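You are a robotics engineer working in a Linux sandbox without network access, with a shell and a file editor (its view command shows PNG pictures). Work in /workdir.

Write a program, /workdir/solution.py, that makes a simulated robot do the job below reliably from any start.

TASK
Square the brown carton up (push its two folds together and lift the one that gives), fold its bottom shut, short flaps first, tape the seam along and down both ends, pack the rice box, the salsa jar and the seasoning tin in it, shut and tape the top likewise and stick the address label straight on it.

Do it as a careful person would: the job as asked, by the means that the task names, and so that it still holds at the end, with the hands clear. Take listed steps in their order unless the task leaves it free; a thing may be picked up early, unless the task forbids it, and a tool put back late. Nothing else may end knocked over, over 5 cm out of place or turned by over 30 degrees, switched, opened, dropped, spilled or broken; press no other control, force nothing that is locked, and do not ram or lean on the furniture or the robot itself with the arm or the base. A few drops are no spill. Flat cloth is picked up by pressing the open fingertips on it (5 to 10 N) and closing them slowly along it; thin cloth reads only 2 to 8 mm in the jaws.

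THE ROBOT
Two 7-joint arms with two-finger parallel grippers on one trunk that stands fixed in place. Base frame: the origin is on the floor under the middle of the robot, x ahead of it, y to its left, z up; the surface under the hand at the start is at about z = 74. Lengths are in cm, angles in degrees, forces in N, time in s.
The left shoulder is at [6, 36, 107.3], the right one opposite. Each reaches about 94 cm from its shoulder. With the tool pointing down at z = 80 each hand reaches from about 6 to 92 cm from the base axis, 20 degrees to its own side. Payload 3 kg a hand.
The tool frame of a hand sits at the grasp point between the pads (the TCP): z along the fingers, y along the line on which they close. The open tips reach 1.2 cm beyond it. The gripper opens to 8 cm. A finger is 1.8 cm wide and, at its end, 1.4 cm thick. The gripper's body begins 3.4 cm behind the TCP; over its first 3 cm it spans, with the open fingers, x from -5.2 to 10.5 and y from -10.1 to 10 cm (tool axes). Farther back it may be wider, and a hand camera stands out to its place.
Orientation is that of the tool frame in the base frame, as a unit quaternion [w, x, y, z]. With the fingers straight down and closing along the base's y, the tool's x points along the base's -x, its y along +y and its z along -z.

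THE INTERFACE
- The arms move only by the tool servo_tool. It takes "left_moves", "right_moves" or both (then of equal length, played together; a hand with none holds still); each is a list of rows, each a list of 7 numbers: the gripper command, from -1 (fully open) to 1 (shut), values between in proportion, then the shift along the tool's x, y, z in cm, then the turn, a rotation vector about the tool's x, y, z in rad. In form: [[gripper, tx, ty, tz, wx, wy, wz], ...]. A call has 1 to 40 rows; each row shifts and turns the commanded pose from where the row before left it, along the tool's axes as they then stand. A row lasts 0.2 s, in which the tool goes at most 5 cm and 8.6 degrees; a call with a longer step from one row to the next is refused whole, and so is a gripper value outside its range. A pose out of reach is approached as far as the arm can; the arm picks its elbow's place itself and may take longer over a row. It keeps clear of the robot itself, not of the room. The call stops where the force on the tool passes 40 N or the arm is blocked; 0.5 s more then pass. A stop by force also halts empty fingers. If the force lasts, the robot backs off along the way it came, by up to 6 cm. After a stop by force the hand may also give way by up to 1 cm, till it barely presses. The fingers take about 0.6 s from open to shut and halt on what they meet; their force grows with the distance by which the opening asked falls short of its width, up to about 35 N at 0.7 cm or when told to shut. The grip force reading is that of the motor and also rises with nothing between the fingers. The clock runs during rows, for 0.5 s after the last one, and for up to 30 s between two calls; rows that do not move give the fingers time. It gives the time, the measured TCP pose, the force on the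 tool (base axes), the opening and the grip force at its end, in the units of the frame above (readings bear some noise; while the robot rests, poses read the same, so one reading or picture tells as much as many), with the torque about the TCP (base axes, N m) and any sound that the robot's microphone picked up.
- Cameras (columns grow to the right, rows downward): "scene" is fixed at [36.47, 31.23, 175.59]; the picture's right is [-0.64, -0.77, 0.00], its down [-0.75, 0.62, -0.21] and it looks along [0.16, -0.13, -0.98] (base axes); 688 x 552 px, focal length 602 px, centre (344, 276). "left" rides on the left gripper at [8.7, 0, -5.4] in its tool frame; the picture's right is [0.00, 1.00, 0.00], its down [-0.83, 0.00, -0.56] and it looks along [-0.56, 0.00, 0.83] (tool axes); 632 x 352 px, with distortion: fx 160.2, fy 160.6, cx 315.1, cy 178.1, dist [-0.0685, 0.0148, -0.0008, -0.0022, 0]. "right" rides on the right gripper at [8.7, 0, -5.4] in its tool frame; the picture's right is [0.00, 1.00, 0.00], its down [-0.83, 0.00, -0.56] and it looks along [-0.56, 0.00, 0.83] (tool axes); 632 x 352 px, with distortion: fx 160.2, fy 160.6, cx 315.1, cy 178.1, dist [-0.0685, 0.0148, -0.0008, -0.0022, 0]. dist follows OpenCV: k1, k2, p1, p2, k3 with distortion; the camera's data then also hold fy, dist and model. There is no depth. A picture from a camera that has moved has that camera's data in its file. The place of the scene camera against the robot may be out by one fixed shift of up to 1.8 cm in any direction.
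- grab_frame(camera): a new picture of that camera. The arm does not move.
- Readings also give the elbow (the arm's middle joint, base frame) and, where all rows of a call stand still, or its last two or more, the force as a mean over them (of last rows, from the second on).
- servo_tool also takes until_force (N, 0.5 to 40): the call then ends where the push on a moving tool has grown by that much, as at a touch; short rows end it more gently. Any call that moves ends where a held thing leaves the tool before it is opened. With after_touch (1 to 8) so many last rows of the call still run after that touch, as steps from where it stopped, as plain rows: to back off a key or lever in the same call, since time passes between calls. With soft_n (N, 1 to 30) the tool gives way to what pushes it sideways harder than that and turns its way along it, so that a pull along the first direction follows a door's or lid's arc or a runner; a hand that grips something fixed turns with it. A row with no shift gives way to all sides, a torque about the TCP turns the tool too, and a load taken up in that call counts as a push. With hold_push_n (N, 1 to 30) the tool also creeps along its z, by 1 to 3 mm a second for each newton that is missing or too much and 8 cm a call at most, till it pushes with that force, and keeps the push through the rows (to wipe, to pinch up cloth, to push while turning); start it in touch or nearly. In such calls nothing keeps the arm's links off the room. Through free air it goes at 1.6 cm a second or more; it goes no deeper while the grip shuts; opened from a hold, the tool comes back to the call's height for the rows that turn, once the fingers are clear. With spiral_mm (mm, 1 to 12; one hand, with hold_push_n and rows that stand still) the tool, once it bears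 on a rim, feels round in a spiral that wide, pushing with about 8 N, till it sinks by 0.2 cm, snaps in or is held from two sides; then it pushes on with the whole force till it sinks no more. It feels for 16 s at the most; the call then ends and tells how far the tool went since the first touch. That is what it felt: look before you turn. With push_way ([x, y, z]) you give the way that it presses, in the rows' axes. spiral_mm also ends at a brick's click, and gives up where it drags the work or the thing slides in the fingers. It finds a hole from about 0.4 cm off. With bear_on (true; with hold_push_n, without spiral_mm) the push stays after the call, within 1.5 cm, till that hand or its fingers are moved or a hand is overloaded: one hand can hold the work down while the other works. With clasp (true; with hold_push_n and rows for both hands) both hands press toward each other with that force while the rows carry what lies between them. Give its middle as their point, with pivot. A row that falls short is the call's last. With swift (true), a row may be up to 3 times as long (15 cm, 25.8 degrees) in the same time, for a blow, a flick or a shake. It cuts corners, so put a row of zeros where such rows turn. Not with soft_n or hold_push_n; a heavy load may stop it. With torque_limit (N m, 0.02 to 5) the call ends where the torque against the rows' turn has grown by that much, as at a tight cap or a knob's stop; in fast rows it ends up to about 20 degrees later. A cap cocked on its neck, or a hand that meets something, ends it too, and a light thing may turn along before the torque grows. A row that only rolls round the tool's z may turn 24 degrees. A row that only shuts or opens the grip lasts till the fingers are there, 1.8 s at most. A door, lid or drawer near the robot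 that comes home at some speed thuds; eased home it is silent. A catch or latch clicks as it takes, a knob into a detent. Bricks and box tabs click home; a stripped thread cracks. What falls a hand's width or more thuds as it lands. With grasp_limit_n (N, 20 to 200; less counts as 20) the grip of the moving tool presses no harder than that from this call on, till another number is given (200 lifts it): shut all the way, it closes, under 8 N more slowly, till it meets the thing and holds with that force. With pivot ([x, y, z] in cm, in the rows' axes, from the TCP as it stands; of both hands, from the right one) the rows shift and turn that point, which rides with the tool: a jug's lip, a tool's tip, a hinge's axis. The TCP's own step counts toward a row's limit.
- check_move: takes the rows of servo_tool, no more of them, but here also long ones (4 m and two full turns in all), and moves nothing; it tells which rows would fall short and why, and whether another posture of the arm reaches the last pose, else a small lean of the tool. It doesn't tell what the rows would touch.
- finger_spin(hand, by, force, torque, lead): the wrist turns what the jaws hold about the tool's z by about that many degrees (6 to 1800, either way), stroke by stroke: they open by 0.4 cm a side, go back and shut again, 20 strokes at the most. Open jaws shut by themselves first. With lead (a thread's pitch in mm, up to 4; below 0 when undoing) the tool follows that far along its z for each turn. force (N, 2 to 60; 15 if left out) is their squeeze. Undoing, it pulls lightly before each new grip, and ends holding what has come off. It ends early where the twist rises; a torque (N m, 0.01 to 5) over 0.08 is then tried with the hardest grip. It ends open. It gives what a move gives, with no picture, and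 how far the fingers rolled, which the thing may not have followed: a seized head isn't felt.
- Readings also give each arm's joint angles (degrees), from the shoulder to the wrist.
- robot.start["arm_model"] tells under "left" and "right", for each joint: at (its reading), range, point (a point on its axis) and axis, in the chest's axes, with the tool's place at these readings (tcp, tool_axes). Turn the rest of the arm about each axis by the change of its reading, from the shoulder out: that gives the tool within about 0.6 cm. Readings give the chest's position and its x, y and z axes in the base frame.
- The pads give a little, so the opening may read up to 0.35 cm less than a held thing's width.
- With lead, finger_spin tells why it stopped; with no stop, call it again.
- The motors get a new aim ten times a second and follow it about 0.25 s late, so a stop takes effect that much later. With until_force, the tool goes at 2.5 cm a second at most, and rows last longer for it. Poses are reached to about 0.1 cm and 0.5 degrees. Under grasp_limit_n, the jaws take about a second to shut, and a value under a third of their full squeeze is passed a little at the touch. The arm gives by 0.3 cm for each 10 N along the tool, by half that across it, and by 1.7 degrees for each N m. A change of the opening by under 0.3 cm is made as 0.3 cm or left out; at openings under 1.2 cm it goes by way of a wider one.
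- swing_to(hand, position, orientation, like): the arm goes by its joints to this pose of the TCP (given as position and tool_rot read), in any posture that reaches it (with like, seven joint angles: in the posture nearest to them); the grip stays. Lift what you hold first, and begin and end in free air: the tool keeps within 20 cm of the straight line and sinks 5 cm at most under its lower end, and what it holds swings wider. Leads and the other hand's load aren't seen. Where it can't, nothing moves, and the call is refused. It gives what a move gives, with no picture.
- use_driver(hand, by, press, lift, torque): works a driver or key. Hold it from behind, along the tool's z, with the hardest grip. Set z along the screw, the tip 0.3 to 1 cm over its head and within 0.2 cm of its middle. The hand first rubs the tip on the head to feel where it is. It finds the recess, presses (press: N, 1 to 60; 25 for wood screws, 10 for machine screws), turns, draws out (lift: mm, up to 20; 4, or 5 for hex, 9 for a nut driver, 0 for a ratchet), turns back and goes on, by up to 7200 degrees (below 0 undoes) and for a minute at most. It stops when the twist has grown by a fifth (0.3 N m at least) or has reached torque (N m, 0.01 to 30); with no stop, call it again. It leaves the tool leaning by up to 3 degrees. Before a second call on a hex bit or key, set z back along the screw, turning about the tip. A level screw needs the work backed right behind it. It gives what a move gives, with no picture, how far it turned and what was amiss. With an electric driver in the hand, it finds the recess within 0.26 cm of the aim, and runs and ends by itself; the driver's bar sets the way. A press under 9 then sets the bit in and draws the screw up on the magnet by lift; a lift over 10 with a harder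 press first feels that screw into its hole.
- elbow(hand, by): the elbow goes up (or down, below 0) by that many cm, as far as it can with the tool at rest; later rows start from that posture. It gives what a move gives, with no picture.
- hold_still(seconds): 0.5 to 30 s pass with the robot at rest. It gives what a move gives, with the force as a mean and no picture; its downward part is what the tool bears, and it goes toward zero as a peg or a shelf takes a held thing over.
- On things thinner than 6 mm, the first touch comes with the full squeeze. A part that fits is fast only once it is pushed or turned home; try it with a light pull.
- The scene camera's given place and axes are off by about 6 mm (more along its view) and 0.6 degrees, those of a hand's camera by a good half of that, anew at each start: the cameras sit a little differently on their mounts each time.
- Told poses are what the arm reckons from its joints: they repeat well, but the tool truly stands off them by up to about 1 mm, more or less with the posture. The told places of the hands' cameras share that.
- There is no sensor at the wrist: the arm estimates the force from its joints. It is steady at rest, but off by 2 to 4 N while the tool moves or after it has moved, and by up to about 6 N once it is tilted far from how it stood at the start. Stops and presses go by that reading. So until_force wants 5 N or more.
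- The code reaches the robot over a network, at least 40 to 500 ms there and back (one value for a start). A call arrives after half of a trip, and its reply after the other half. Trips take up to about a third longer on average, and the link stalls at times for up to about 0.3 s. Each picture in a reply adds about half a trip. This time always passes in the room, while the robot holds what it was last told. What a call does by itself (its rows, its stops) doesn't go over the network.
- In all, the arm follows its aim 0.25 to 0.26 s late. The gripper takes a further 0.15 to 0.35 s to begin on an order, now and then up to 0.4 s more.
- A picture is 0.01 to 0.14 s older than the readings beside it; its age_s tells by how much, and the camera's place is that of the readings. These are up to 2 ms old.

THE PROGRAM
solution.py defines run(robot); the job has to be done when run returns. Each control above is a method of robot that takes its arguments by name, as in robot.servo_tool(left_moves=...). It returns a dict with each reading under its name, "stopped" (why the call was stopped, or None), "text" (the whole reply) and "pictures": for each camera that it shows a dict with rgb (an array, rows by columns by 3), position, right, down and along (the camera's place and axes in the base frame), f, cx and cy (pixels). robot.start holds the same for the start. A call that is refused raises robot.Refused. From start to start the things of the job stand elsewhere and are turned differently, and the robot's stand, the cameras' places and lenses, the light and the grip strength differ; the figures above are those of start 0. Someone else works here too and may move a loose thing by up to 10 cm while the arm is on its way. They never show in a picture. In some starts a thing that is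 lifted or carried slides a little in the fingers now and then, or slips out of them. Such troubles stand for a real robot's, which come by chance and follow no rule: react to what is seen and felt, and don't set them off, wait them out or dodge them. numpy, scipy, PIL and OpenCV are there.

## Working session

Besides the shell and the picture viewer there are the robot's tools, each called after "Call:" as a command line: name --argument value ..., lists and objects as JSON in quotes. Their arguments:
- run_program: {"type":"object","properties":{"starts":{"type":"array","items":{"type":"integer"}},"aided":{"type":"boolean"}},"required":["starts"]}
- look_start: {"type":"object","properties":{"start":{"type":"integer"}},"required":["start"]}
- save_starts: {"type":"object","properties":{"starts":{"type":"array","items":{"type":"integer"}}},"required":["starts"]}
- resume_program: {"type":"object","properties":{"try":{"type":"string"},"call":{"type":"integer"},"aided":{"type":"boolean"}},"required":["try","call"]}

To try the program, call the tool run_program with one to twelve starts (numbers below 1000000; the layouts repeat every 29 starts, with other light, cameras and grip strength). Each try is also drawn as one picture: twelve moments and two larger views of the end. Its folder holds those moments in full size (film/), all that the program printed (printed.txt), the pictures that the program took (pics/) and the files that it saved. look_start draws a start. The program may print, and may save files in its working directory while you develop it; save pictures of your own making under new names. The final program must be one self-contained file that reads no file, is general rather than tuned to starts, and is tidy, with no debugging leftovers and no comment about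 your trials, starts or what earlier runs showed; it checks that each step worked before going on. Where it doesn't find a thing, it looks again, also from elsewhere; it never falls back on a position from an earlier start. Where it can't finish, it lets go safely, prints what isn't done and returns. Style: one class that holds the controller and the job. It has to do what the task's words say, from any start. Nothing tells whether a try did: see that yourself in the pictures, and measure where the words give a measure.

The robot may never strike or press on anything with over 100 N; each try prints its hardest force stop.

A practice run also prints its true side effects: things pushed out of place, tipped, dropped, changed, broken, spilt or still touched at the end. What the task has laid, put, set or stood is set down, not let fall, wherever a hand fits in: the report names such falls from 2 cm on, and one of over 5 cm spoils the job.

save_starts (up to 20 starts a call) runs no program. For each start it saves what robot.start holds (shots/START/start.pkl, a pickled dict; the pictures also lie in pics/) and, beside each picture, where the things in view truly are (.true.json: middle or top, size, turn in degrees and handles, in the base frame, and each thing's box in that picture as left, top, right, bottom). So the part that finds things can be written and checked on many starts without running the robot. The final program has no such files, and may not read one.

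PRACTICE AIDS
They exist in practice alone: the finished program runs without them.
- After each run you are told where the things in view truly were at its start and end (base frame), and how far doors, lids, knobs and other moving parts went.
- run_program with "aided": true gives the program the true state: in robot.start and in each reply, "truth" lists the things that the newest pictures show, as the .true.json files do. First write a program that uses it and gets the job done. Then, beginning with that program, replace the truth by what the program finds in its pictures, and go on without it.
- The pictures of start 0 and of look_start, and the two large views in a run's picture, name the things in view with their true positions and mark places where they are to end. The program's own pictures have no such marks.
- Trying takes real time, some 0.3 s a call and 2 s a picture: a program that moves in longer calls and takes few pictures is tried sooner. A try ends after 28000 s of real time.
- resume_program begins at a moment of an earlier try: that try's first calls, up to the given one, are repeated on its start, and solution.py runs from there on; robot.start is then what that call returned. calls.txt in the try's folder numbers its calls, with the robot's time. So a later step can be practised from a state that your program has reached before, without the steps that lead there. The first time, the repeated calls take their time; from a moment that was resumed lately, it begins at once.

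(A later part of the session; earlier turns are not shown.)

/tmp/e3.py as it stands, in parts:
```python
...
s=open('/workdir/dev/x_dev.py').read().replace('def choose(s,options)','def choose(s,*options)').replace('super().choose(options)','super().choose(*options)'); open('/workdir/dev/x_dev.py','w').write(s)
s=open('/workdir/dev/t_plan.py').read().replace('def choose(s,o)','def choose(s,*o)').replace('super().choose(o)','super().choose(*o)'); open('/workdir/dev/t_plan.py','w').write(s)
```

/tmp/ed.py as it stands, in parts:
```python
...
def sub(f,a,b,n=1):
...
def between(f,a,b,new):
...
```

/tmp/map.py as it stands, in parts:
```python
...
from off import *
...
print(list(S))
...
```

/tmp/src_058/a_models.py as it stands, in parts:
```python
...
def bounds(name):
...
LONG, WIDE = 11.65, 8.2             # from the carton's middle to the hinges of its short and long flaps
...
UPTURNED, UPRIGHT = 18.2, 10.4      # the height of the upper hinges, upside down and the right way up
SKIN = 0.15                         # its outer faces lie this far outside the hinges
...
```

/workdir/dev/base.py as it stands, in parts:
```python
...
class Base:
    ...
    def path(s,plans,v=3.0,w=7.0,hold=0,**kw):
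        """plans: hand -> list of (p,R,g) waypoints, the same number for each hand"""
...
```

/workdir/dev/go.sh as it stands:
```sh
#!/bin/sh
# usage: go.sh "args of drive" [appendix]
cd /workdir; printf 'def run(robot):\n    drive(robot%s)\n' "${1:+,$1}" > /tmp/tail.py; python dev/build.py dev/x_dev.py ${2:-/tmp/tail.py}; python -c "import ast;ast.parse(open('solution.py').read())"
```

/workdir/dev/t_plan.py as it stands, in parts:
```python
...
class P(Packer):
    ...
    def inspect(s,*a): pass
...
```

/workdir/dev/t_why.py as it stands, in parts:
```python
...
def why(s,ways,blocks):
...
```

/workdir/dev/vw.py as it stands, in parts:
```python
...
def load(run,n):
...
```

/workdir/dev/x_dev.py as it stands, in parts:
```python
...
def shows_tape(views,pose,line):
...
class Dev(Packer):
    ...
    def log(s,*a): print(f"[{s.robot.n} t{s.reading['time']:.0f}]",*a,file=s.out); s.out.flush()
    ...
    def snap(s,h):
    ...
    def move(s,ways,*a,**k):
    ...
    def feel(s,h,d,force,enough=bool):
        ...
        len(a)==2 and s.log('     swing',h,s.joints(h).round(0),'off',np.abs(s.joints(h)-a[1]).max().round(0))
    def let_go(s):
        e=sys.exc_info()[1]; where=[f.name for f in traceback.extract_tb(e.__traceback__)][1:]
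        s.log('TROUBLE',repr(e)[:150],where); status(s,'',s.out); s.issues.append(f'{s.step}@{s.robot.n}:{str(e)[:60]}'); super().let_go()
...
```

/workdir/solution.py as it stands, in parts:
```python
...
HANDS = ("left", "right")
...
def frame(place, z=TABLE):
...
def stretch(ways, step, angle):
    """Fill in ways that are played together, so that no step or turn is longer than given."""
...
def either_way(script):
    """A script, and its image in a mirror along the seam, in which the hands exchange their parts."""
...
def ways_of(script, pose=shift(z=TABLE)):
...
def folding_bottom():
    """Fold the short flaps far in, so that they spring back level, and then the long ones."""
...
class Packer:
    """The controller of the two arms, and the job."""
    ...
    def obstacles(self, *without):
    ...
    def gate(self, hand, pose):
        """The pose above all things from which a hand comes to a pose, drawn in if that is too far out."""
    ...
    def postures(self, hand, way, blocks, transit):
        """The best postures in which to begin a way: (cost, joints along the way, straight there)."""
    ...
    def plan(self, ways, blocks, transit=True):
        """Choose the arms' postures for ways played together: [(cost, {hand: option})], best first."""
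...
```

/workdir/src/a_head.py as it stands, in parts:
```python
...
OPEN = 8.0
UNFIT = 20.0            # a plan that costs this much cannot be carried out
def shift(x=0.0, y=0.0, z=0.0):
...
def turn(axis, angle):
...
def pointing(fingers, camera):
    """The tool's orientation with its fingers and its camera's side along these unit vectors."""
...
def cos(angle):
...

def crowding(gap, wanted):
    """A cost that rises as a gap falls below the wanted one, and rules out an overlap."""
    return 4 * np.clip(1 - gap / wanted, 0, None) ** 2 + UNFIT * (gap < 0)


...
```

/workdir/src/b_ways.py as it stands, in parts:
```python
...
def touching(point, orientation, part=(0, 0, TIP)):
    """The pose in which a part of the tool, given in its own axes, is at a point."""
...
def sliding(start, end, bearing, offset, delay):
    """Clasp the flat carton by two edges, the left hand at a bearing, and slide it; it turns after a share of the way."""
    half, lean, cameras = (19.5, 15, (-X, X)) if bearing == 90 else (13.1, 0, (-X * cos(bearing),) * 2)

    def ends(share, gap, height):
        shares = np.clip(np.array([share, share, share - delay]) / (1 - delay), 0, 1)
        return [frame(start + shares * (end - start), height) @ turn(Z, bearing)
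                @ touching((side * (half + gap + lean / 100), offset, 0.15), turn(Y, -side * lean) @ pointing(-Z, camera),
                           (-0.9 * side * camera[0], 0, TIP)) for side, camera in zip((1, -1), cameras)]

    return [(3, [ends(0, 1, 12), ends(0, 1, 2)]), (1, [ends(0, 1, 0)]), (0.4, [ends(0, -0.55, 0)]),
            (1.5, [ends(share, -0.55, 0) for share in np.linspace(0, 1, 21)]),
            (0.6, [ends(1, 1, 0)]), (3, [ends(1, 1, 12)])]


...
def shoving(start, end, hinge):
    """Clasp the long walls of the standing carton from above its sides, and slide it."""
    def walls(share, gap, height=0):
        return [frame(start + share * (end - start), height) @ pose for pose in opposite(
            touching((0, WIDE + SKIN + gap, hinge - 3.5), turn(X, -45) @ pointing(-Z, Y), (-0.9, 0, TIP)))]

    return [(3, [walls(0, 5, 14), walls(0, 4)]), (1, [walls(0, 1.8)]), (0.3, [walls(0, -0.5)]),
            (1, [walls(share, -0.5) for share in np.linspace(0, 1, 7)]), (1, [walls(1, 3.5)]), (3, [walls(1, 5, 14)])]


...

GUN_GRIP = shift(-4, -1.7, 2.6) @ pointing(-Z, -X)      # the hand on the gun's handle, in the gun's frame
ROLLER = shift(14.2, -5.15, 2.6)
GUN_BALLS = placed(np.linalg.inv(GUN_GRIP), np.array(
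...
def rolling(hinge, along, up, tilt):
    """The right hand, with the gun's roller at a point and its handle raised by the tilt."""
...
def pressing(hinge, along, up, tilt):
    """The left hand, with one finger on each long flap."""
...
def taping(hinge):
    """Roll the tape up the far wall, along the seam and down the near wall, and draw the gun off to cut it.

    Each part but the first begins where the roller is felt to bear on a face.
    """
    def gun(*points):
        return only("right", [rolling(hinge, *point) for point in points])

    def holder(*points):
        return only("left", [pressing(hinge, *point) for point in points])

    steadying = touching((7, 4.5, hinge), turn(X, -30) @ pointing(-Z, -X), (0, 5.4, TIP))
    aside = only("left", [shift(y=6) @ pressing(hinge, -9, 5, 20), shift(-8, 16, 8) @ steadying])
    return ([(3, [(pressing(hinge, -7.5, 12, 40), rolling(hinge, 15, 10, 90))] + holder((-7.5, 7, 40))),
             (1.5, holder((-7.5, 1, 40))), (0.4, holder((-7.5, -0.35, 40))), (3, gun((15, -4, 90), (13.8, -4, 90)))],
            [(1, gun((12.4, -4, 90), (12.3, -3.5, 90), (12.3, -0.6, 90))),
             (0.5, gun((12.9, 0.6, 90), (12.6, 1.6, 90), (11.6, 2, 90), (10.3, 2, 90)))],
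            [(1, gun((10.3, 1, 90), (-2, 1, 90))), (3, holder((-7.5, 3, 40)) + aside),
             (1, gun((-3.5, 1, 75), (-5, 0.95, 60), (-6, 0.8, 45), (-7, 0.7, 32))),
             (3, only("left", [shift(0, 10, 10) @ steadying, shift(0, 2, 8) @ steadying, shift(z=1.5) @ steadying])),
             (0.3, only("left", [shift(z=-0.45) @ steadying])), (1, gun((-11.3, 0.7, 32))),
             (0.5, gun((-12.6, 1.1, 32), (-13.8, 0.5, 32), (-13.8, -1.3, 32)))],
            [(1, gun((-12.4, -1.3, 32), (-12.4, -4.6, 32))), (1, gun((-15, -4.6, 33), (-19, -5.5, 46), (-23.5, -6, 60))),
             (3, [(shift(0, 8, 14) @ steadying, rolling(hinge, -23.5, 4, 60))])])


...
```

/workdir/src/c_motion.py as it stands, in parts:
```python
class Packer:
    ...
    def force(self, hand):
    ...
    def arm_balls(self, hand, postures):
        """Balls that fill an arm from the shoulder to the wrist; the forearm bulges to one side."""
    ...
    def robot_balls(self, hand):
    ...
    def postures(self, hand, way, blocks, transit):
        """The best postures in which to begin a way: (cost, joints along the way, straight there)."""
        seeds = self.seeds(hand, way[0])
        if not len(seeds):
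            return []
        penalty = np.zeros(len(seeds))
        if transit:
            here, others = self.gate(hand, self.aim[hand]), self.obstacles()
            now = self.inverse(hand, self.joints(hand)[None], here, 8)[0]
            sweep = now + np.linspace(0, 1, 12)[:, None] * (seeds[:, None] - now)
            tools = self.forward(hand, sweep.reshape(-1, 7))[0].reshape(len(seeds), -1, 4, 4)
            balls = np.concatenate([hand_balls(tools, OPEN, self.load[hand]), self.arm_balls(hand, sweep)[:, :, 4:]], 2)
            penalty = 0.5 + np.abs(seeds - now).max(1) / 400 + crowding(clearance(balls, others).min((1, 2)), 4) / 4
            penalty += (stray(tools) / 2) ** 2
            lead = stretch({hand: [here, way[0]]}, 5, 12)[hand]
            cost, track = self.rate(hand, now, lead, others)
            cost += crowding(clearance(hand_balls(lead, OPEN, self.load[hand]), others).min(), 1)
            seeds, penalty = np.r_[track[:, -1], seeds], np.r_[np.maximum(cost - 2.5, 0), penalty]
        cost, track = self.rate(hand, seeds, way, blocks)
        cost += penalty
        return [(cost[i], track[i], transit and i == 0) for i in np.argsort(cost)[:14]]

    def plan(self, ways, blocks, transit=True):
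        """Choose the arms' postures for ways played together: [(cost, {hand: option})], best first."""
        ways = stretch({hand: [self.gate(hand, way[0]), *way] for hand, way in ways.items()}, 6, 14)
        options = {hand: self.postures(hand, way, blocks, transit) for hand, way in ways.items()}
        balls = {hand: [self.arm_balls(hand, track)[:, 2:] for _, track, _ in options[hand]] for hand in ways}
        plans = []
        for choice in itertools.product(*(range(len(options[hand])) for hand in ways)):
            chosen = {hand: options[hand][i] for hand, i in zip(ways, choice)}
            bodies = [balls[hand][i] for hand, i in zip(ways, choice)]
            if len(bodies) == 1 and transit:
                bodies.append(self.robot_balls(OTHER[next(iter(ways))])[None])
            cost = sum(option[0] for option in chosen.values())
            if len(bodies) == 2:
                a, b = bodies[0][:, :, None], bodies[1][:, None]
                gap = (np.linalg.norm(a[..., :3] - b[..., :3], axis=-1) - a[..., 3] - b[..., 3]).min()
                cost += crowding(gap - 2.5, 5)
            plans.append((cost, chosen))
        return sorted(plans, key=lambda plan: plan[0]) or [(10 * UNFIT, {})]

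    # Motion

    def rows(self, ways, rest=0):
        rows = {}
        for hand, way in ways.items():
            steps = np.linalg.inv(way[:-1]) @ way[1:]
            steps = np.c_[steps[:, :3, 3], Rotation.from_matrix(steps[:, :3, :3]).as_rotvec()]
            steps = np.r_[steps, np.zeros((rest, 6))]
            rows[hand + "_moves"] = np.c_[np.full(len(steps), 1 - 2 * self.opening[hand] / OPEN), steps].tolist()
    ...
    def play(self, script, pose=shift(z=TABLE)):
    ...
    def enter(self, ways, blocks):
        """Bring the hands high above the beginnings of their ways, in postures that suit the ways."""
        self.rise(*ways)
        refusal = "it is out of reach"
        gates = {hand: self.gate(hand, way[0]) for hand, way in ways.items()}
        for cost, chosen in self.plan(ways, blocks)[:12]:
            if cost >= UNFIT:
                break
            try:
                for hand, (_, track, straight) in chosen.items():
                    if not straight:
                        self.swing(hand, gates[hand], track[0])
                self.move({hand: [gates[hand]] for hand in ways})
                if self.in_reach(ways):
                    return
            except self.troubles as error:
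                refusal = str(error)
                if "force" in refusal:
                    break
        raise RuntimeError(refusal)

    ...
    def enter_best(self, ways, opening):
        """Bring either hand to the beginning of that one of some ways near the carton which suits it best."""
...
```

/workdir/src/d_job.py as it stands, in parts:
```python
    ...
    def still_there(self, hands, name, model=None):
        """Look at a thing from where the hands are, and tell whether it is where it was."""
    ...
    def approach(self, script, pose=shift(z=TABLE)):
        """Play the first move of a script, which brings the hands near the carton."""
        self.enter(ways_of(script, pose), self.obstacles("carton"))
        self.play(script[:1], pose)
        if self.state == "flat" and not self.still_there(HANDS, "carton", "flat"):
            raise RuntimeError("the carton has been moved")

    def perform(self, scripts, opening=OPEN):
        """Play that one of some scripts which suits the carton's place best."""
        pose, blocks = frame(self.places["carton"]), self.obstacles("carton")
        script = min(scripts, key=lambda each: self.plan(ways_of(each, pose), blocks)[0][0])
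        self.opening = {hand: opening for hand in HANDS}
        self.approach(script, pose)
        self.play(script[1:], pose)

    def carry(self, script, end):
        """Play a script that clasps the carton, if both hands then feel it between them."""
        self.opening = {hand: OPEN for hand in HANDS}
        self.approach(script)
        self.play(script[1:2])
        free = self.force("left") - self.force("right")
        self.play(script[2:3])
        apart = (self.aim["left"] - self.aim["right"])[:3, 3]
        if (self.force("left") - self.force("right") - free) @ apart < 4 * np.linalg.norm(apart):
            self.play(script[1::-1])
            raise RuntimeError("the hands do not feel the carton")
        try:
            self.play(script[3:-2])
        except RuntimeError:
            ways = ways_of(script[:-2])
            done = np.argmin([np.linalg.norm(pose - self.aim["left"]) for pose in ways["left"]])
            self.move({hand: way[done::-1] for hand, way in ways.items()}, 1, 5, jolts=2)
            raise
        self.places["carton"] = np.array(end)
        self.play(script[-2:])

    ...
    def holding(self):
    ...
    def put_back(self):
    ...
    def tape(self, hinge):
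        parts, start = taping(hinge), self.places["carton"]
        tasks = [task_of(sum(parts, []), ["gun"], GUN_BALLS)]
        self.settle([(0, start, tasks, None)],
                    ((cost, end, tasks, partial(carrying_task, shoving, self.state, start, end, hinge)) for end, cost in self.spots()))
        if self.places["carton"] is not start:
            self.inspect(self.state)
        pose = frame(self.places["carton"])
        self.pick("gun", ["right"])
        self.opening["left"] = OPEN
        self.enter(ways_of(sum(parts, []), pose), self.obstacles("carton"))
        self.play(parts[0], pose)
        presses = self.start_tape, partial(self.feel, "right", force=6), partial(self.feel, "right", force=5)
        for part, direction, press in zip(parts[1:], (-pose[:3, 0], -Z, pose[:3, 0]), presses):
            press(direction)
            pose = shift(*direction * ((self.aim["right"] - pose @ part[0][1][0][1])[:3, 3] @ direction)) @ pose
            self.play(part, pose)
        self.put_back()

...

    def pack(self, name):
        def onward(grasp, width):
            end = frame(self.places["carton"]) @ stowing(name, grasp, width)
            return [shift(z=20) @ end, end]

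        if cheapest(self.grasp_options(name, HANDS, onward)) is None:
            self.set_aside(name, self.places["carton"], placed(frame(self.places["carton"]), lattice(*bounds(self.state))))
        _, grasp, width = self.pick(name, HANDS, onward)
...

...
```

```bash
cd /workdir; W=250 dev/lg 063_start27 3 4 | head -24; W=250 dev/lg 063_start27 1 2 | sed -n 20,30p; cat dev/ed.py
```

```text
[90 t183] STEP 3 fold its bottom
[90 t183] TROUBLE RuntimeError('it is out of reach') ['perform', 'approach', 'enter']
 l [53.1 33.4 118.4] F[0.1 -0.3 0.1] q[5 -10 -2 111 1 88 10.] | r [49.1 -10.8 118.3] F[0.7 1 -1.1] q[-30 -10 55 106 11 89 16.] gap 23.8 15 27
[93 t190] swing left [49. -12. -42. 110. -5. 89. 15.] off 3.0
[94 t192] swing right [21. -5. 7. 107. 4. 88. 21.] off 3.0
[98 t193] see tube [58.5 13.8 -6.] 0.79 moved [0. -0. 0.] [59.4, 22.0, 87.1] yaw 174.0 tilt 90 baT1 baW90 leW90 riW90
[98 t193] merits bottom folded=0.55 tube=0.79
[98 t193] NOT DONE
[99 t199] swing left [131. -47. -92. 100. -51. 63. -59.] off 1.0
[102 t203] mv l [76.2 11.1 101.6] F[1.2 0.1 -2.2] w8.0 r [40.2 16.4 100.] F[2. 0.7 0.3] w8.0
[103 t206] mv l [71.4 11.6 93.3] F[-2.3 0.8 5.] w8.0 r [45.8 15.9 93.4] F[5.7 4. 5.5] w8.0
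[104 t208] mv l [72.6 11.5 89.8] F[-1.8 0.1 1.6] w8.0 r [44.6 16. 89.8] F[4.8 1.9 1.4] w8.0
[105 t211] mv l [75. 11.3 104.3] F[-0.9 0.2 -2.] w8.0 r [41.7 16.3 103.] F[0.8 0.8 -2.] w8.0
[106 t214] mv l [59.7 24.7 97.5] F[1.1 1.1 -0.9] w8.0 r [57.4 2.8 97.4] F[1.9 1.1 -1.6] w8.0
[107 t218] mv l [59.1 18.6 93.8] F[-0.7 8.3 12.8] w8.0 r [58.3 8.9 93.8] F[-2. -8.5 13.] w8.0
[108 t221] mv l [60.4 31.2 104.9] F[1.3 0.1 -0.8] w8.0 r [56.7 -3.7 104.9] F[3.1 3.8 -2.8] w8.0
[113 t226] see bottom folded [58.4 13.8 -6.2] 0.88 moved [-0.1 0.1 -0.2] [59.8, 21.9, 87.1] yaw 174.0 tilt 90 baB46 baT1 baW92 frB46 frT1 leB89 leW88 riB89 riW88
[113 t226] merits bottom folded=0.88 tube=0.41
[113 t226] STEP 4 tape its bottom
[45 t76] mv l [73.9 41. 75.6] F[-0.4 -1.3 -1.] w8.0 r [55.2 2.9 75.5] F[1.1 2.4 -1.1] w7.84
[46 t78] mv l [73.3 40.2 75.7] F[5. 7.9 0.] w8.0 r [55.8 3.9 75.4] F[-4.5 -10. -0.7] w7.84
[47 t83] mv l [56.9 34.2 75.6] F[-0.5 9.2 -0.2] w8.0 r [57.1 -6.1 75.6] F[0.4 -5.3 2.] w7.84
[48 t85] mv l [57. 35.2 75.7] F[-0.7 -0.8 -0.6] w8.0 r [57. -7.3 75.6] F[1.4 3.7 -0.8] w7.84
[49 t86] mv l [57. 35.2 87.6] F[0.6 -0.6 -0.5] w8.0 r [57. -7.3 87.6] F[1.9 0.8 -1.3] w7.84
[51 t94] swing right [-88. -6. 112. 107. 8. 81. 16.] off 7.0
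[55 t97] see flat [64. 13.8 0.5] 0.82 moved [0. -0.2 0.5] 
[56 t102] swing right [1. 3. 29. 107. -13. 77. -57.] off 8.0
[59 t109] mv l [63.7 35. 77.5] F[0.5 0. -2.1] w4.02 r [64.2 -7.5 77.5] F[1.6 2.1 1.1] w4.06
[61 t109] see flat [64.5 14.4 1.] 0.23 moved [0.5 0.6 0.5] [64.0, 22.0, 74.2] yaw -90.0 tilt 0 baW178 leW2 riW2
[62 t111] mv l [63.7 34.9 75.6] F[0.4 -0.3 -2.1] w4.02 r [64.2 -7.5 75.6] F[0.9 2.8 -2.2] w4.06
import re
def sub(f,a,b,n=1):
    s=open(f'/workdir/src/{f}.py').read(); assert s.count(a)>=1,(f,a[:60]); assert n==0 or s.count(a)==n,(f,a[:60],s.count(a)); open(f'/workdir/src/{f}.py','w').write(s.replace(a,b))
def between(f,a,b,new):
    s=open(f'/workdir/src/{f}.py').read(); i=s.index(a); j=s.index(b,i+len(a)) if b else len(s); open(f'/workdir/src/{f}.py','w').write(s[:i]+new+s[j:])
```

```bash
cd /workdir; cat dev/py; sed -n 1,40p dev/t_plan.py; cat > /tmp/t1.py <<'E'
import pickle,sys
sys.path.insert(0,'/workdir')
from solution import *
np.set_printoptions(precision=1,suppress=True,linewidth=170)
d=pickle.load(open('/workdir/runs/063_start27/state3.pkl','rb')); s=Packer.__new__(Packer); s.__dict__.update(d)
pose=frame(s.places['carton']); B=s.obstacles('carton')
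for sc in either_way(folding_bottom()):
    W=ways_of(sc,pose)
    for tr in (False,True):
        p=s.plan(W,B,tr); print(tr,round(p[0][0],1),[(h,round(o[0],1),o[1][0].round(0)) for h,o in p[0][1].items()])
        F=stretch({h:[s.gate(h,w[0]),*w] for h,w in W.items()},6,14)
        for h in HANDS: print('   ',h,np.array([o[0] for o in s.postures(h,F[h],B,tr)]))
E
dev/py /tmp/t1.py
```

```text
#!/bin/sh
cd /workdir; OMP_NUM_THREADS=1 OPENBLAS_NUM_THREADS=1 PYTHONPATH=/workdir/dev:$PYTHONPATH exec timeout ${T:-550} python "$@"
import sys,time; sys.path.insert(0,'/workdir/dev')
from off import *
from multiprocessing import Pool
LAY=layouts()
EDGE={0:28.5,1:28.5,2:48,3:53.2,4:33.5,5:38.5,6:38.7,7:48,8:28.5,9:28.7,10:28.2,12:38.4,13:38.3,14:23.3,28:33.5,11:33.5,16:28.5,17:28.5,18:43.5,19:38.5,20:38.5,21:33.5,22:38.5,23:43.5,24:28.5,25:38.5,26:38.5,27:48}
class Done(Exception): pass
def txt(x):
    return str(x.round(0).astype(int)) if isinstance(x,np.ndarray) and x.ndim==1 else '' if isinstance(x,(np.ndarray,list)) or x is None else f'{x:.1f}' if isinstance(x,float) else str(x.args[4:]) if isinstance(x,partial) else str(x)
class P(Packer):
    def __init__(s,i):
        super().__init__(R(i)); s.log=[]; s.places={('carton' if k=='flat' else k):v.copy() for k,v in LAY[i].items()}
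        s.table=np.array([(-1,0,EDGE[i]),(0,1,-70),(0,-1,-44),(1,0,-EDGE[i]-50)]) if i!=15 else np.array([(cos(a),sin(a),-d) for a,d in((137,-47.6),(227,41.9),(47,75),(-43,98))])
    def carry(s,script,end): s.places['carton']=np.array(end)
    def inspect(s,*a): pass
    def perform(s,*a): pass
    def set_down(s,*a): pass
    def pick(s,n,*a):
        try: super().pick(n,*a)
        except Done: s.log[-1]=n+' '+s.log[-1]; del s.places[n]; return s.last[:3]
    def park(s,*a): raise Done
    def choose(s,*o):
        t=time.time()
        try: c=s.last=super().choose(*o)
        except RuntimeError: s.log.append(f'NONE {time.time()-t:.0f}s'); raise
        x=' '.join(txt(x) for x in c[1:]) if isinstance(c,tuple) else '->'+txt(c)
        if isinstance(c,tuple) and len(c)==4 and not isinstance(c[0],str): x+=' ('+' '.join(f'{v:.0f}' for v in s.costs(*c))+')'
        elif isinstance(c,tuple): x=c[0][0]+(f'{c[3]-c[2]:.1f}' if c[3]-c[2]<2 else '')+('L' if c[1][2,2]>-.9 else '')
        s.log.append(x+(f' {time.time()-t:.0f}s' if time.time()-t>3 else '')); return c
def job(i):
    s=P(i)
    for st,f in(('flat',s.square),('tall',s.upturn),('bottom taped',s.turn_over),('on its side',s.turn_over)):
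        s.state=st
        try: f()
        except RuntimeError: break
    else:
      s.state='spread'
      for n in GOODS:
        try: s.pack(n)
        except (Done,RuntimeError): del s.places[n]
    return i,LAY[i]['flat'].round(0).astype(int),re.sub(' +',' ',' | '.join(s.log))
False 1.0 [('left', np.float64(0.2), array([-48.,  60.,  96.,  99., -64.,  73., -54.])), ('right', np.float64(0.1), array([  7.,  10.,  52., 106.,  -6.,  58., -13.]))]
    left [0.  0.  0.  0.  0.1 0.1 0.1 0.1 0.1 0.1 0.2 0.2 0.2 0.2]
    right [0.1 0.1 0.1 0.1 0.1 0.2 0.2 0.2 0.2 0.3 0.3 0.3 0.3 0.4]
True 27.5 [('left', np.float64(1.2), array([-47.,  32.,  78., 102., -33.,  54., -68.])), ('right', np.float64(0.7), array([  7.,  10.,  52., 106.,  -6.,  58., -13.]))]
    left [0.  0.8 0.8 0.8 0.8 0.8 0.8 0.8 0.9 0.9 1.  1.  1.2 1.5]
    right [0.7 0.7 0.8 0.8 0.8 0.8 0.9 1.  1.  1.  1.1 1.1 1.1 1.1]
False 46.1 [('left', np.float64(0.0), array([ 17., -33.,  10., 144.,  16.,  64., -67.])), ('right', np.float64(46.1), array([149., -58., -84.,  98., -71.,  77., -25.]))]
    left [0.  0.  0.  0.  0.  0.1 0.2 0.4 0.5 0.6 0.6 0.9 1.  1. ]
    right [46.1 46.4 47.2 47.4 47.5 55.5 55.5 55.5 55.6 55.6 55.7 55.7 55.7 55.7]
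True 47.9 [('left', np.float64(0.0), array([ 29., -32.,  -0., 144.,   9.,  63., -61.])), ('right', np.float64(47.9), array([148., -45., -93.,  99., -58.,  67., -29.]))]
    left [0.  0.7 0.7 0.7 0.7 0.7 0.9 0.9 1.2 1.2 1.5 1.6 1.8 1.9]
    right [47.9 47.9 48.4 48.5 48.7 55.5 56.2 56.2 56.2 56.3 56.3 56.3 56.3 56.4]
```

```bash
cd /workdir; cp -r src /tmp/src_063; cat > /tmp/ed1.py <<'E'
from ed import *
sub('b_ways','''GUN_GRIP = shift(-4, -1.7, 2.6) @ pointing(-Z, -X)      # the hand on the gun's handle, in the gun's frame
ROLLER = shift(14.2, -5.15, 2.6)''','''# The hand on the gun's handle, in the gun's frame. It leans so that the camera keeps the gun from drooping.
GUN_GRIP = shift(-4, -1.7, 2.6) @ turn(Y, -15) @ pointing(-Z, -X)
ROLLER = shift(14.2, -5.15, 2.8)''')
sub('b_ways','''    half, lean, cameras = (19.5, 15, (-X, X)) if bearing == 90 else (13.1, 0, (-X * cos(bearing),) * 2)
''','''    half, lean, squeeze, cameras = (19.5, 15, 0.55, (-X, X)) if bearing == 90 else (13.1, 0, 0.3, (-X * cos(bearing),) * 2)
''')
sub('b_ways','(0.4, [ends(0, -0.55, 0)])','(0.4, [ends(0, -squeeze, 0)])')
sub('b_ways','[ends(share, -0.55, 0) for','[ends(share, -squeeze, 0) for')
sub('b_ways','''touching((0, WIDE + SKIN + gap, hinge - 3.5), turn(X, -45) @''','''touching((0, WIDE + SKIN + gap, hinge - 2.5), turn(X, -75) @''')
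sub('b_ways','''"""Clasp the long walls of the standing carton from above its sides, and slide it."""''','''"""Clasp the long walls of the standing carton, and slide it."""''')
sub('b_ways','''[(pressing(hinge, -7.5, 12, 40), rolling(hinge, 15, 10, 90))] + holder((-7.5, 7, 40))),
             (1.5, holder((-7.5, 1, 40))), (0.4, holder((-7.5, -0.35, 40))),''','''[(pressing(hinge, -7.5, 12, 12), rolling(hinge, 15, 10, 90))] + holder((-7.5, 7, 12))),
             (1.5, holder((-7.5, 1, 12))), (0.4, holder((-7.5, -0.35, 12))),''')
sub('b_ways','''[(1, gun((10.3, 1, 90), (-2, 1, 90))), (3,''','''[(1, gun((10.3, 1, 90)) + holder((-7.5, -0.35, 40)) + gun((-2, 1, 90))), (3,''')
sub('c_motion','for i in np.argsort(cost)[:14]]','for i in np.argsort(cost) if cost[i] < UNFIT]')
sub('c_motion','"""The best postures in which','"""The postures in which')
between('c_motion','    def plan(self','    # Motion','''    def plans(self, ways, blocks, transit=True):
        """The arms' postures for ways played together, best first: (cost, {hand: option})."""
        ways = stretch({hand: [self.gate(hand, way[0]), *way] for hand, way in ways.items()}, 6, 14)
        options = [[(*option, self.arm_balls(hand, option[1])[:, 2:]) for option in self.postures(hand, way, blocks, transit)]
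                   for hand, way in ways.items()]
        resting = [self.robot_balls(hand)[None] for hand in HANDS if transit and hand not in ways]
        queue = sorted((sum(option[0] for option in choice), index, False, choice)
                       for index, choice in enumerate(itertools.product(*options)))
        while queue and queue[0][0] < UNFIT:
            cost, index, whole, choice = heapq.heappop(queue)
            bodies = [option[3] for option in choice] + resting
            if whole or len(bodies) == 1:
                yield cost, {hand: option[1:3] for hand, option in zip(ways, choice)}
            else:
                heapq.heappush(queue, (cost + crowding(apart(*bodies) - 2.5, 5), index, True, choice))

    def effort(self, ways, blocks, transit=False):
        return next(self.plans(ways, blocks, transit), [UNFIT])[0]

''')
sub('a_head','''def crowding(gap, wanted):''','''def apart(first, second):
    """The least gap between two sets of balls as they move."""
    a, b = first[:, :, None], second[:, None]
    return (np.linalg.norm(a[..., :3] - b[..., :3], axis=-1) - a[..., 3] - b[..., 3]).min()


def crowding(gap, wanted):''')
sub('c_motion','''        for cost, chosen in self.plan(ways, blocks)[:12]:
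            if cost >= UNFIT:
                break
            try:
                for hand, (_, track, straight) in chosen.items():''','''        for _, chosen in list(itertools.islice(self.plans(ways, blocks), 12)):
            try:
                for hand, (track, straight) in chosen.items():''')
import re
for f in ('c_motion','d_job'):
    s=open(f'/workdir/src/{f}.py').read()
    s=re.sub(r'self\.plan\((.*?), False\)\[0\]\[0\]',r'self.effort(\1)',s)
    s=s.replace('self.plan(ways_of(each, pose), blocks)[0][0]','self.effort(ways_of(each, pose), blocks, True)')
    open(f'/workdir/src/{f}.py','w').write(s)
sub('d_job','''        apart = (self.aim["left"] - self.aim["right"])[:3, 3]
        if (self.force("left") - self.force("right") - free) @ apart < 4 * np.linalg.norm(apart):''','''        across = (self.aim["left"] - self.aim["right"])[:3, 3]
        if (self.force("left") - self.force("right") - free) @ across < 4 * np.linalg.norm(across):''')
sub('d_job','''        if self.state == "flat" and not self.still_there(HANDS, "carton", "flat"):
            raise RuntimeError("the carton has been moved")
''','''        place = self.places["carton"]
        if self.state == "flat" and not self.still_there(HANDS, "carton", "flat"):
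            raise RuntimeError("the carton has been moved")
        self.places["carton"] = place       # it was measured better from above
''')
between('d_job','''        presses = self.start_tape''','''    def pack(self''','''        for part, direction in zip(parts[1:], (-pose[:3, 0], -Z, pose[:3, 0])):
            self.bear(direction, first=part is parts[1])
            pose = shift(*direction * ((self.aim["right"] - pose @ part[0][1][0][1])[:3, 3] @ direction)) @ pose
            self.play(part, pose)
        self.put_back()

    def bear(self, direction, first):
        """Press the roller on a face, but not until the gun turns in the fingers; at first, only until tape unrolls."""
        heard, width = len(self.sounds), self.width("right")
        self.feel("right", direction, 6.5 if first else 5.5, lambda: self.width("right") > width + 0.06 or (
            first and any("rip" in sound for sound in self.sounds[heard:])))

    def taped(self, before, state):
        """Tell by sight whether tape runs along the seam and down both ends."""
        views, pose, top = self.inspect(state, before), frame(self.places["carton"]), bounds(state)[1][2]
        self.state = before
        if not shows_tape(views, pose, [(x, top) for x in np.linspace(-10, 10, 8)]):
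            return False
        for end in (-1, 1):
            hand, _ = self.enter_best([[pose @ shift(end * LONG, 0, top + 9) @ turn(Z, yaw) @ shift(4 * end) @ pointing(-Z, end * X)]
                                       for yaw in (0, -45, 45)], OPEN)
            if not shows_tape([self.snap(hand)], pose, [(end * (LONG + SKIN), top - down) for down in (2, 3.5)]):
                return False
        self.state = state
        return True

''')
E
dev/py /tmp/ed1.py; grep -n "plan(" src/*.py dev/x_dev.py dev/t_plan.py dev/t_why.py; python - <<'E'
s=open('/workdir/dev/x_dev.py').read()
s=s.replace("""    def let_go(s):""","""    def holding(s):
        r=super().holding(); s.held and s.log('     holding',s.held[1],r,s.width(s.held[0]),'grip',s.reading[s.held[0]+'_finger_force']); return r
    def let_go(s):""")
open('/workdir/dev/x_dev.py','w').write(s)
E
dev/go.sh ""; T=580 dev/py dev/t_plan.py 2>&1 | cut -c1-260
```

```text
< truncated: earlier output is in /tmp/bash_jobs.1000/5fdf89a79fd6/stdout >
2 0 0 1) 6s | [54 12 0] (3,) (0 0 0 1 2 0 0 1) 9s | rice l | jar r | tin l
1 [50 20 80] [48 24 6] (0, 0, 0) (2 3 1 1 0 0) 28s | l | ->[ 50 62 131] | rice l | [54 12 0] (1,) (2 3 0 0 2 0 0) 38s | l | ->[ 36 -26 -140] | jar l | [54 12 0] (2,) (0 0 0 0 2 0 0 1) 6s | [54 12 0] (3,) (0 0 0 1 2 0 0 1) 8s | rice l | jar r | tin l
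2 [68 11 10] [68 11 10] (7 1 0 0) | [60 8 -6] (1,) (4 0 0 0 2 1 0) 14s | [60 10 -6] (2,) (2 0 0 0 2 0 2 0) 6s | [60 10 -6] (3,) (2 0 0 0 2 0 2 0) 6s | rice l | jar r | tin l
3 [72 16  0] [72 16 0] (7 0 0 1) | [62 10 -6] (1,) (7 3 0 0 1 1 1) 5s | r | ->[ 70 -32 -90] | jar r | [62 12 -6] (2,) (5 0 0 1 1 0 1 0) 4s | [62 12 -6] (3,) (5 0 0 0 1 0 1 0) 3s | rice l | jar r | tin l
4 [57 12 80] [60 8 0] (0, 0, 0) (3 3 1 3 0 0) 28s | r | ->[ 42 -36 -104] | jar r | [54 12 0] (1,) (1 0 0 0 2 0 0) 14s | [50 14 6] (2,) (2 0 3 0 1 0 0 1) 15s | l | ->[ 42 60 -30] | tin l | [54 12 0] (3,) (0 0 0 1 2 0 0 1) 9s | rice l | jar r | tin l
5 [56 11  0] [56 11 0] (1 3 0 0) | l | ->[ 48 48 177] | rice l | [54 12 0] (1,) (1 0 0 0 2 0 0) 16s | [54 14 0] (2,) (0 0 0 0 2 0 0 1) 6s | [54 14 0] (3,) (0 0 0 1 2 0 0 1) 7s | rice l | jar r | tin l1.4
6 [61 16 79] [56 14 12] (0, 0, 0.5) (2 1 0 1 0 0) 13s | [54 12 0] (1,) (1 0 0 0 2 0 0) 13s | [50 16 6] (2,) (1 0 3 0 2 0 0 0) 13s | l | ->[64 60 86] | rice l | [50 16 6] (3,) (1 0 0 0 2 0 0 0) 6s | rice l | jar r | tin l
7 [66 11  0] [66 11 0] (1 0 0 0) | [60 8 -6] (1,) (4 0 0 0 1 1 0) 14s | [60 10 -6] (2,) (2 0 0 0 2 0 2 1) 6s | [60 10 -6] (3,) (2 0 0 1 2 0 2 1) 7s | rice l | jar r | tin l
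8 [42 12  0] [42 14 12] (0, 0, 0) (1 1 0 0 0 1) 14s | [54 12 0] (1,) (2 0 0 0 2 0 0) 34s | [52 14 6] (2,) (1 1 1 0 1 0 0 1) 12s | [50 16 6] (3,) (1 0 1 1 1 0 0 1) 9s | rice l | jar r | tin l
9 [46 12 -6] [46 12 -6] (1 2 0 0) | [50 16 6] (1,) (2 3 0 0 1 0 0) 49s | l | ->[62 56 91] | tin l | [50 16 6] (2,) (1 0 0 0 2 0 0 1) 7s | [50 16 6] (3,) (1 0 0 1 2 0 0 1) 8s | rice l | jar r | tin l
10 [43 20 -7] [43 20 -7] (0 4 0 0) | r | ->[ 38 -22 -113] | jar r | [54 12 0] (1,) (2 0 4 0 2 0 0) 38s | NONE 66s
11 [52 11  0] [52 11 0] (1 0 0 0) | [54 12 0] (1,) (1 0 0 0 2 0 0) 31s | [54 12 0] (2,) (0 0 0 0 2 0 0 1) 6s | [54 12 0] (3,) (0 0 0 1 2 0 0 1) 10s | rice l | jar r | tin l
12 [64 24 96] [58 18 6] (0, 7, 0) (2 3 0 2 0 0) 14s | r | ->[ 48 -28 -58] | jar r | [54 12 0] (1,) (1 0 0 0 2 0 0) 20s | [54 12 0] (2,) (0 0 0 0 2 0 0 1) 5s | [54 12 0] (3,) (0 0 0 1 2 0 0 1) 6s | rice l | jar r | tin l
13 [61 16 13] [61 16 13] (3 4 0 0) | l | ->[ 48 58 -101] | tin l | [54 12 0] (1,) (2 0 0 0 2 0 0) 21s | [54 14 0] (2,) (0 0 0 0 2 0 0 1) 9s | [54 14 0] (3,) (0 0 0 1 2 0 0 1) 8s | rice l | jar r | tin l
14 [45 10 -6] [45 10 -6] (1 0 0 0) | [50 16 6] (1,) (2 3 0 0 1 0 0) 45s | l | ->[32 62 -1] | rice l | [46 18 12] (2,) (2 0 3 0 1 0 0 1) 10s | l | ->[ 66 62 170] | tin l | [46 18 12] (3,) (2 0 0 1 1 0 0 1) 8s | rice l | jar r | tin l
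15 [ 62 -29 -26] [ 56 -26 -12] (180, 0, 0) (2 0 0 1 0 0) 6s | [ 56 -22 12] (1,) (10 0 0 0 1 1 0) 5s | [ 58 -24 6] (2,) (5 0 0 0 1 0 0 0) 4s | [ 58 -24 6] (3,) (5 0 0 0 1 0 0 0) 4s | rL | ->[ 38 -80 -152] | rice rL | rice r | jar r | tin r
16 [50 13 19] [50 13 19] (0 10 0 0) | r | ->[ 38 -34 -68] | jar r | l | ->[68 56 87] | rice l | [54 12 0] (1,) (1 0 0 0 2 0 0) 29s | [54 12 0] (2,) (0 0 0 0 2 0 0 0) 5s | [54 12 0] (3,) (0 0 0 0 2 0 0 0) 5s | rice l | jar r | tin l
17 [49 20 10] [49 20 10] (0 5 0 0) | l | ->[ 42 60 166] | tin l | [54 12 0] (1,) (2 3 0 0 2 0 0) 34s | r | ->[ 38 -34 -119] | jar r | [54 12 0] (2,) (0 0 0 0 2 0 0 1) 6s | [54 12 0] (3,) (0 0 0 1 2 0 0 1) 9s | rice l | jar r | tin l
18 [64 18 77] [58 10 0] (0, 0, 0) (3 3 0 2 0 0) 23s | r | ->[ 52 -36 13] | jar r | [54 12 0] (1,) (2 0 0 0 2 0 0) 7s | [58 8 0] (2,) (2 0 0 0 1 0 0 1) 12s | [58 8 0] (3,) (2 0 0 1 1 0 0 1) 11s | rice l | jar r | tin l
19 [61  8 26] [61 8 26] (14 3 2 0) | r | ->[ 56 -38 -83] | jar r | [54 12 0] (1,) (2 0 0 0 2 0 0) 19s | [50 16 6] (2,) (1 0 0 0 2 0 0 1) 8s | [50 16 6] (3,) (1 0 0 1 2 0 0 1) 6s | rice l | jar r |
Still running in the background as job /tmp/bash_jobs.1000/5fdf89a79fd6 (pid 9258).
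```

```bash
cd /workdir; sleep 45; tail -n 9 /tmp/bash_jobs.1000/5fdf89a79fd6/stdout | cut -c1-230; head -8 /tmp/bash_jobs.1000/5fdf89a79fd6/stdout | cut -c1-200; cat dev/map.py; cat dev/t_why.py
```

```text
14 [45 10 -6] [45 10 -6] (1 0 0 0) | [50 16 6] (1,) (2 3 0 0 1 0 0) 45s | l | ->[32 62 -1] | rice l | [46 18 12] (2,) (2 0 3 0 1 0 0 1) 10s | l | ->[ 66 62 170] | tin l | [46 18 12] (3,) (2 0 0 1 1 0 0 1) 8s | rice l | jar r | tin
15 [ 62 -29 -26] [ 56 -26 -12] (180, 0, 0) (2 0 0 1 0 0) 6s | [ 56 -22 12] (1,) (10 0 0 0 1 1 0) 5s | [ 58 -24 6] (2,) (5 0 0 0 1 0 0 0) 4s | [ 58 -24 6] (3,) (5 0 0 0 1 0 0 0) 4s | rL | ->[ 38 -80 -152] | rice rL | rice r | jar r
16 [50 13 19] [50 13 19] (0 10 0 0) | r | ->[ 38 -34 -68] | jar r | l | ->[68 56 87] | rice l | [54 12 0] (1,) (1 0 0 0 2 0 0) 29s | [54 12 0] (2,) (0 0 0 0 2 0 0 0) 5s | [54 12 0] (3,) (0 0 0 0 2 0 0 0) 5s | rice l | jar r | tin 
17 [49 20 10] [49 20 10] (0 5 0 0) | l | ->[ 42 60 166] | tin l | [54 12 0] (1,) (2 3 0 0 2 0 0) 34s | r | ->[ 38 -34 -119] | jar r | [54 12 0] (2,) (0 0 0 0 2 0 0 1) 6s | [54 12 0] (3,) (0 0 0 1 2 0 0 1) 9s | rice l | jar r | tin
18 [64 18 77] [58 10 0] (0, 0, 0) (3 3 0 2 0 0) 23s | r | ->[ 52 -36 13] | jar r | [54 12 0] (1,) (2 0 0 0 2 0 0) 7s | [58 8 0] (2,) (2 0 0 0 1 0 0 1) 12s | [58 8 0] (3,) (2 0 0 1 1 0 0 1) 11s | rice l | jar r | tin l
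19 [61  8 26] [61 8 26] (14 3 2 0) | r | ->[ 56 -38 -83] | jar r | [54 12 0] (1,) (2 0 0 0 2 0 0) 19s | [50 16 6] (2,) (1 0 0 0 2 0 0 1) 8s | [50 16 6] (3,) (1 0 0 1 2 0 0 1) 6s | rice l | jar r | tin l
20 [ 60  14 -20] [ 60 14 -20] (7 4 0 0) | l0.7 | ->[ 54 60 177] | rice l0.7 | [54 12 0] (1,) (2 0 0 0 2 0 0) 27s | [54 14 0] (2,) (0 0 0 0 2 0 0 1) 8s | [54 14 0] (3,) (0 0 0 1 2 0 0 1) 7s | rice l | jar r | tin l
21 [51 26 19] [51 26 19] (0 4 0 0) | l | ->[48 62 57] | rice l | [54 12 0] (1,) (2 3 0 0 2 0 0) 31s | r | ->[ 60 -30 -120] | jar r | [50 16 6] (2,) (1 0 0 0 1 0 0 0) 11s | [50 16 6] (3,) (1 0 0 0 1 0 0 0) 8s | rice l | jar r | tin
22 [56 11  0] [56 11 0] (1 0 0 0) | [54 12 0] (1,) (1 0 0 0 2 0 0) 17s | [54 14 0] (2,) (0 0 0 0 2 0 0 1) 8s | [54 14 0] (3,) (0 0 0 1 2 0 0 1) 7s | rice l | jar r | tin l
dev/t_why.py:13:    return ' | '.join(out)+f' => {s.plan(ways,blocks,False)[0][0]:.1f}'
0 [46 16  0] [46 16 0] (1 0 0 0) | [54 12 0] (1,) (1 0 0 0 2 0 0) 37s | [54 12 0] (2,) (0 0 0 0 2 0 0 1) 6s | [54 12 0] (3,) (0 0 0 1 2 0 0 1) 9s | rice l | jar r | tin l
1 [50 20 80] [48 24 6] (0, 0, 0) (2 3 1 1 0 0) 28s | l | ->[ 50 62 131] | rice l | [54 12 0] (1,) (2 3 0 0 2 0 0) 38s | l | ->[ 36 -26 -140] | jar l | [54 12 0] (2,) (0 0 0 0 2 0 0 1) 6s | [54 12 0] (
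2 [68 11 10] [68 11 10] (7 1 0 0) | [60 8 -6] (1,) (4 0 0 0 2 1 0) 14s | [60 10 -6] (2,) (2 0 0 0 2 0 2 0) 6s | [60 10 -6] (3,) (2 0 0 0 2 0 2 0) 6s | rice l | jar r | tin l
3 [72 16  0] [72 16 0] (7 0 0 1) | [62 10 -6] (1,) (7 3 0 0 1 1 1) 5s | r | ->[ 70 -32 -90] | jar r | [62 12 -6] (2,) (5 0 0 1 1 0 1 0) 4s | [62 12 -6] (3,) (5 0 0 0 1 0 1 0) 3s | rice l | jar r | tin
4 [57 12 80] [60 8 0] (0, 0, 0) (3 3 1 3 0 0) 28s | r | ->[ 42 -36 -104] | jar r | [54 12 0] (1,) (1 0 0 0 2 0 0) 14s | [50 14 6] (2,) (2 0 3 0 1 0 0 1) 15s | l | ->[ 42 60 -30] | tin l | [54 12 0] (3
5 [56 11  0] [56 11 0] (1 3 0 0) | l | ->[ 48 48 177] | rice l | [54 12 0] (1,) (1 0 0 0 2 0 0) 16s | [54 14 0] (2,) (0 0 0 0 2 0 0 1) 6s | [54 14 0] (3,) (0 0 0 1 2 0 0 1) 7s | rice l | jar r | tin l
6 [61 16 79] [56 14 12] (0, 0, 0.5) (2 1 0 1 0 0) 13s | [54 12 0] (1,) (1 0 0 0 2 0 0) 13s | [50 16 6] (2,) (1 0 3 0 2 0 0 0) 13s | l | ->[64 60 86] | rice l | [50 16 6] (3,) (1 0 0 0 2 0 0 0) 6s | ri
import sys; sys.path.insert(0,'/workdir/dev')
from off import *
LAY=layouts(); S=2.9; tiles=[]
ids=[int(a) for a in sys.argv[1:]] or range(29)
COL=dict(rice=(0,200,230),jar=(0,0,255),tin=(0,160,0),gun=(255,0,255),label=(60,60,60),leaflet=(255,0,0),flat=(30,90,160))
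for i in ids:
    im=np.full((int(85*S),int(125*S),3),255,np.uint8)
    P=lambda p:np.stack([(72-p[...,1])*S,(108-p[...,0])*S],-1).astype(np.int32)
    for x in(30,50,70,90): cv2.line(im,tuple(P(np.array([x,75.]))),tuple(P(np.array([x,-65.]))),(225,225,225))
    for y in(-36,0,36): cv2.line(im,tuple(P(np.array([15.,y]))),tuple(P(np.array([110.,y]))),(225,225,225))
    for n,p in LAY[i].items():
        for _,q in MODELS[n]:
            cv2.polylines(im,[cv2.convexHull(P(apply(frame(p),q)))],True,COL[n],2 if n in('flat',)+GOODS else 1)
    f=LAY[i]['flat']; cv2.circle(im,tuple(P(apply(frame(f),[(-11,0,0)])[0])),3,(0,0,0),-1)
    cv2.putText(im,f'{i} {f.round(0).astype(int)}',(3,14),0,0.45,(0,0,0),1); cv2.rectangle(im,(0,0),(im.shape[1]-1,im.shape[0]-1),(0,0,0)); tiles.append(im)
while len(tiles)%5: tiles.append(tiles[0]*0)
cv2.imwrite('/tmp/lay.png',np.vstack([np.hstack(tiles[r:r+5]) for r in range(0,len(tiles),5)]))
from t_plan import *
np.set_printoptions(precision=1, suppress=True, linewidth=170)
def why(s,ways,blocks):
    W=stretch({h:[s.gate(h,w[0]),*w] for h,w in ways.items()},6,14); out=[]
    for h,w in W.items():
        o=s.postures(h,w,blocks,False)
        if not o: out.append(h+' no seeds'); continue
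        c,tr,_=o[0]; lo,hi=s.arms[h]['range']; m=np.minimum(tr-lo,hi-tr); m[:,3]=np.minimum(tr[:,3]-26,180-tr[:,3])
        ease=np.linalg.svd(jacobian(*s.forward(h,tr)),compute_uv=False)[:,-1]
        b=s.arm_balls(h,tr)[:,4:]; gap=np.minimum(clearance(b,blocks),b[...,2]-b[...,3]-TABLE)
        miss=np.linalg.norm(s.forward(h,tr)[0][:,:3,3]-w[:,:3,3],axis=1)
        out.append(f"{h[0]} {c:.1f} margin {m.min():.0f}(j{m.min(0).argmin()+1}@{m.min(1).argmin()}/{len(w)}) ease {ease.min():.3f}@{ease.argmin()} gap {gap.min():.1f} miss {miss.max():.1f}@{miss.argmax()}")
    return ' | '.join(out)+f' => {s.plan(ways,blocks,False)[0][0]:.1f}'
def gaps(s,at,task): return {n:round(float(clearance(placed(at,task.balls),blocks_of(n,p)).min()),1) for n,p in s.places.items() if n!='carton' and n not in task.without and clearance(placed(at,task.balls),blocks_of(n,p)).min()<1.5}
if __name__=='__main__':
  for i in map(int,sys.argv[1:]):
    s=P(i); st=s.places['carton']; z=np.zeros(3); print(i,st)
    for n,t in(('sq0',task_of(squaring(0))),('sq12',task_of(squaring(12))),('turn',task_of(turning(z,z,1)))):
        print(' ',n,gaps(s,frame(st),t),why(s,ways_of(t.script,frame(st)),s.obstacles('carton',*GOODS)))
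    for b in (0,90,180):
        t=carrying_task(sliding,'flat',st,st,b,0,0); print('  clasp',b,np.round(list(s.costs(0,st,[task_of(sliding(z,z,b,0,0))],None))),gaps(s,shift(z=TABLE),t),why(s,ways_of(t.script),s.obstacles('carton',*GOODS)))
```

```bash
cd /workdir; sed -i 's/s.plan(ways,blocks,False)\[0\]\[0\]/s.effort(ways,blocks)/' dev/t_why.py; cat > dev/t_tape.py <<'E'
from t_why import *
def f(a):
    hinge,y=a; s=P(0); sc=sum(taping(hinge),[])
    return [' '.join(f'{min(s.effort(ways_of(sc,frame((x,y,yaw))),[]),20):2.0f}' for yaw in (-18,-6,0,6,18)) for x in (46,50,54,58,62,66)]
if __name__=='__main__':
  with Pool(2) as p:
    for hinge in (UPTURNED,UPRIGHT):
        ys=(26,20,14,8,0,-10)
        for y,r in zip(ys,p.map(f,[(hinge,y) for y in ys])): print(f'{y:3d} |',' | '.join(r))
        print()
  s=P(0)
  for pl in((54,12,0),(46,12,0),(58,20,0),(56,0,0)): print(pl,why(s,ways_of(sum(taping(UPTURNED),[]),frame(pl)),[]))
E
time dev/py dev/t_tape.py
```

```text
 26 | 20 20 20 20 20 | 20 20 20 20 20 | 20 20 20 20 20 | 20 20 20 20 20 | 20 20 20 20 20 | 20 20 20 20 20
 20 | 10 20 20 20  3 | 20 20 20  4 20 | 20 20 20 20 20 | 20 20 20 20 20 | 20 20 20 20 20 | 20 20 20 20 20
 14 |  6 20 20 20  1 | 20 20 20  2  3 | 20 20 20  2 20 | 20 20  3 20 20 | 20 20 20 20 20 | 20 20 20 20 20
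  8 |  6 20 20  3  2 | 20 20 20  1  1 | 20 20  3  1 20 | 20 20  1  3 20 | 20  2 20 20 20 | 20 20 20 20 20
  0 | 20 20 20 20 20 | 20 20  3 20 20 | 20 20  1  1 20 | 20  3  1  1 20 | 20  1  1 20 20 | 20 20 20 20 20
-10 | 20 20 20 20 20 | 20 20 20 20 20 | 20 20 20 20 20 | 20  2 20 20  2 |  4  1  2  2 20 | 20  2 20 20 20

 26 | 20 20 20 20 20 | 20 20 20 20 20 | 20 20 20 20 20 | 20 20 20 20 20 | 20 20 20 20 20 | 20 20 20 20 20
 20 | 20 20 20 20  2 | 20 20 20  3 20 | 20 20 20  4 20 | 20 20 20 20 20 | 20 20 20 20 20 | 20 20 20 20 20
 14 | 20 20 20 20  1 | 20 20 20  3  1 | 20 20  4  1 20 | 20 20  2 20 20 | 20  3 20 20 20 | 20 20 20 20 20
  8 | 20 20 20  4  3 | 20 20 20  2  2 | 20 20  3  1  2 | 20 20  1  1 20 | 20  2  3 20 20 | 20 20 20 20 20
  0 | 20 20 20 20 20 | 20 20  4 20 20 | 20 20  3  3 20 | 20  2  1  1  4 | 20  1  1  3 20 | 20  2 20 20 20
-10 | 20 20 20 20 20 | 20 20 20 20 20 | 20 20 20 20 20 | 20  2  3 20  1 | 20  1  2  2 20 |  5  1  3 20 20

(54, 12, 0) l 0.6 margin 22(j2@19/55) ease 0.096@54 gap 24.7 miss 0.0@54 | r 2.9 margin 1(j5@49/55) ease 0.108@4 gap 23.8 miss 0.0@13 => 3.5
(46, 12, 0) l 0.5 margin 15(j4@24/55) ease 0.084@41 gap 24.4 miss 0.0@54 | right no seeds => 20.0
(58, 20, 0) l 0.2 margin 22(j7@22/56) ease 0.147@24 gap 26.2 miss 0.0@4 | right no seeds => 20.0
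(56, 0, 0) l 0.3 margin 37(j6@19/55) ease 0.087@26 gap 22.9 miss 0.0@54 | r 0.6 margin 13(j4@49/55) ease 0.086@29 gap 23.8 miss 0.0@13 => 0.9
real	0m46.270s
user	1m28.130s
sys	0m0.782s
```

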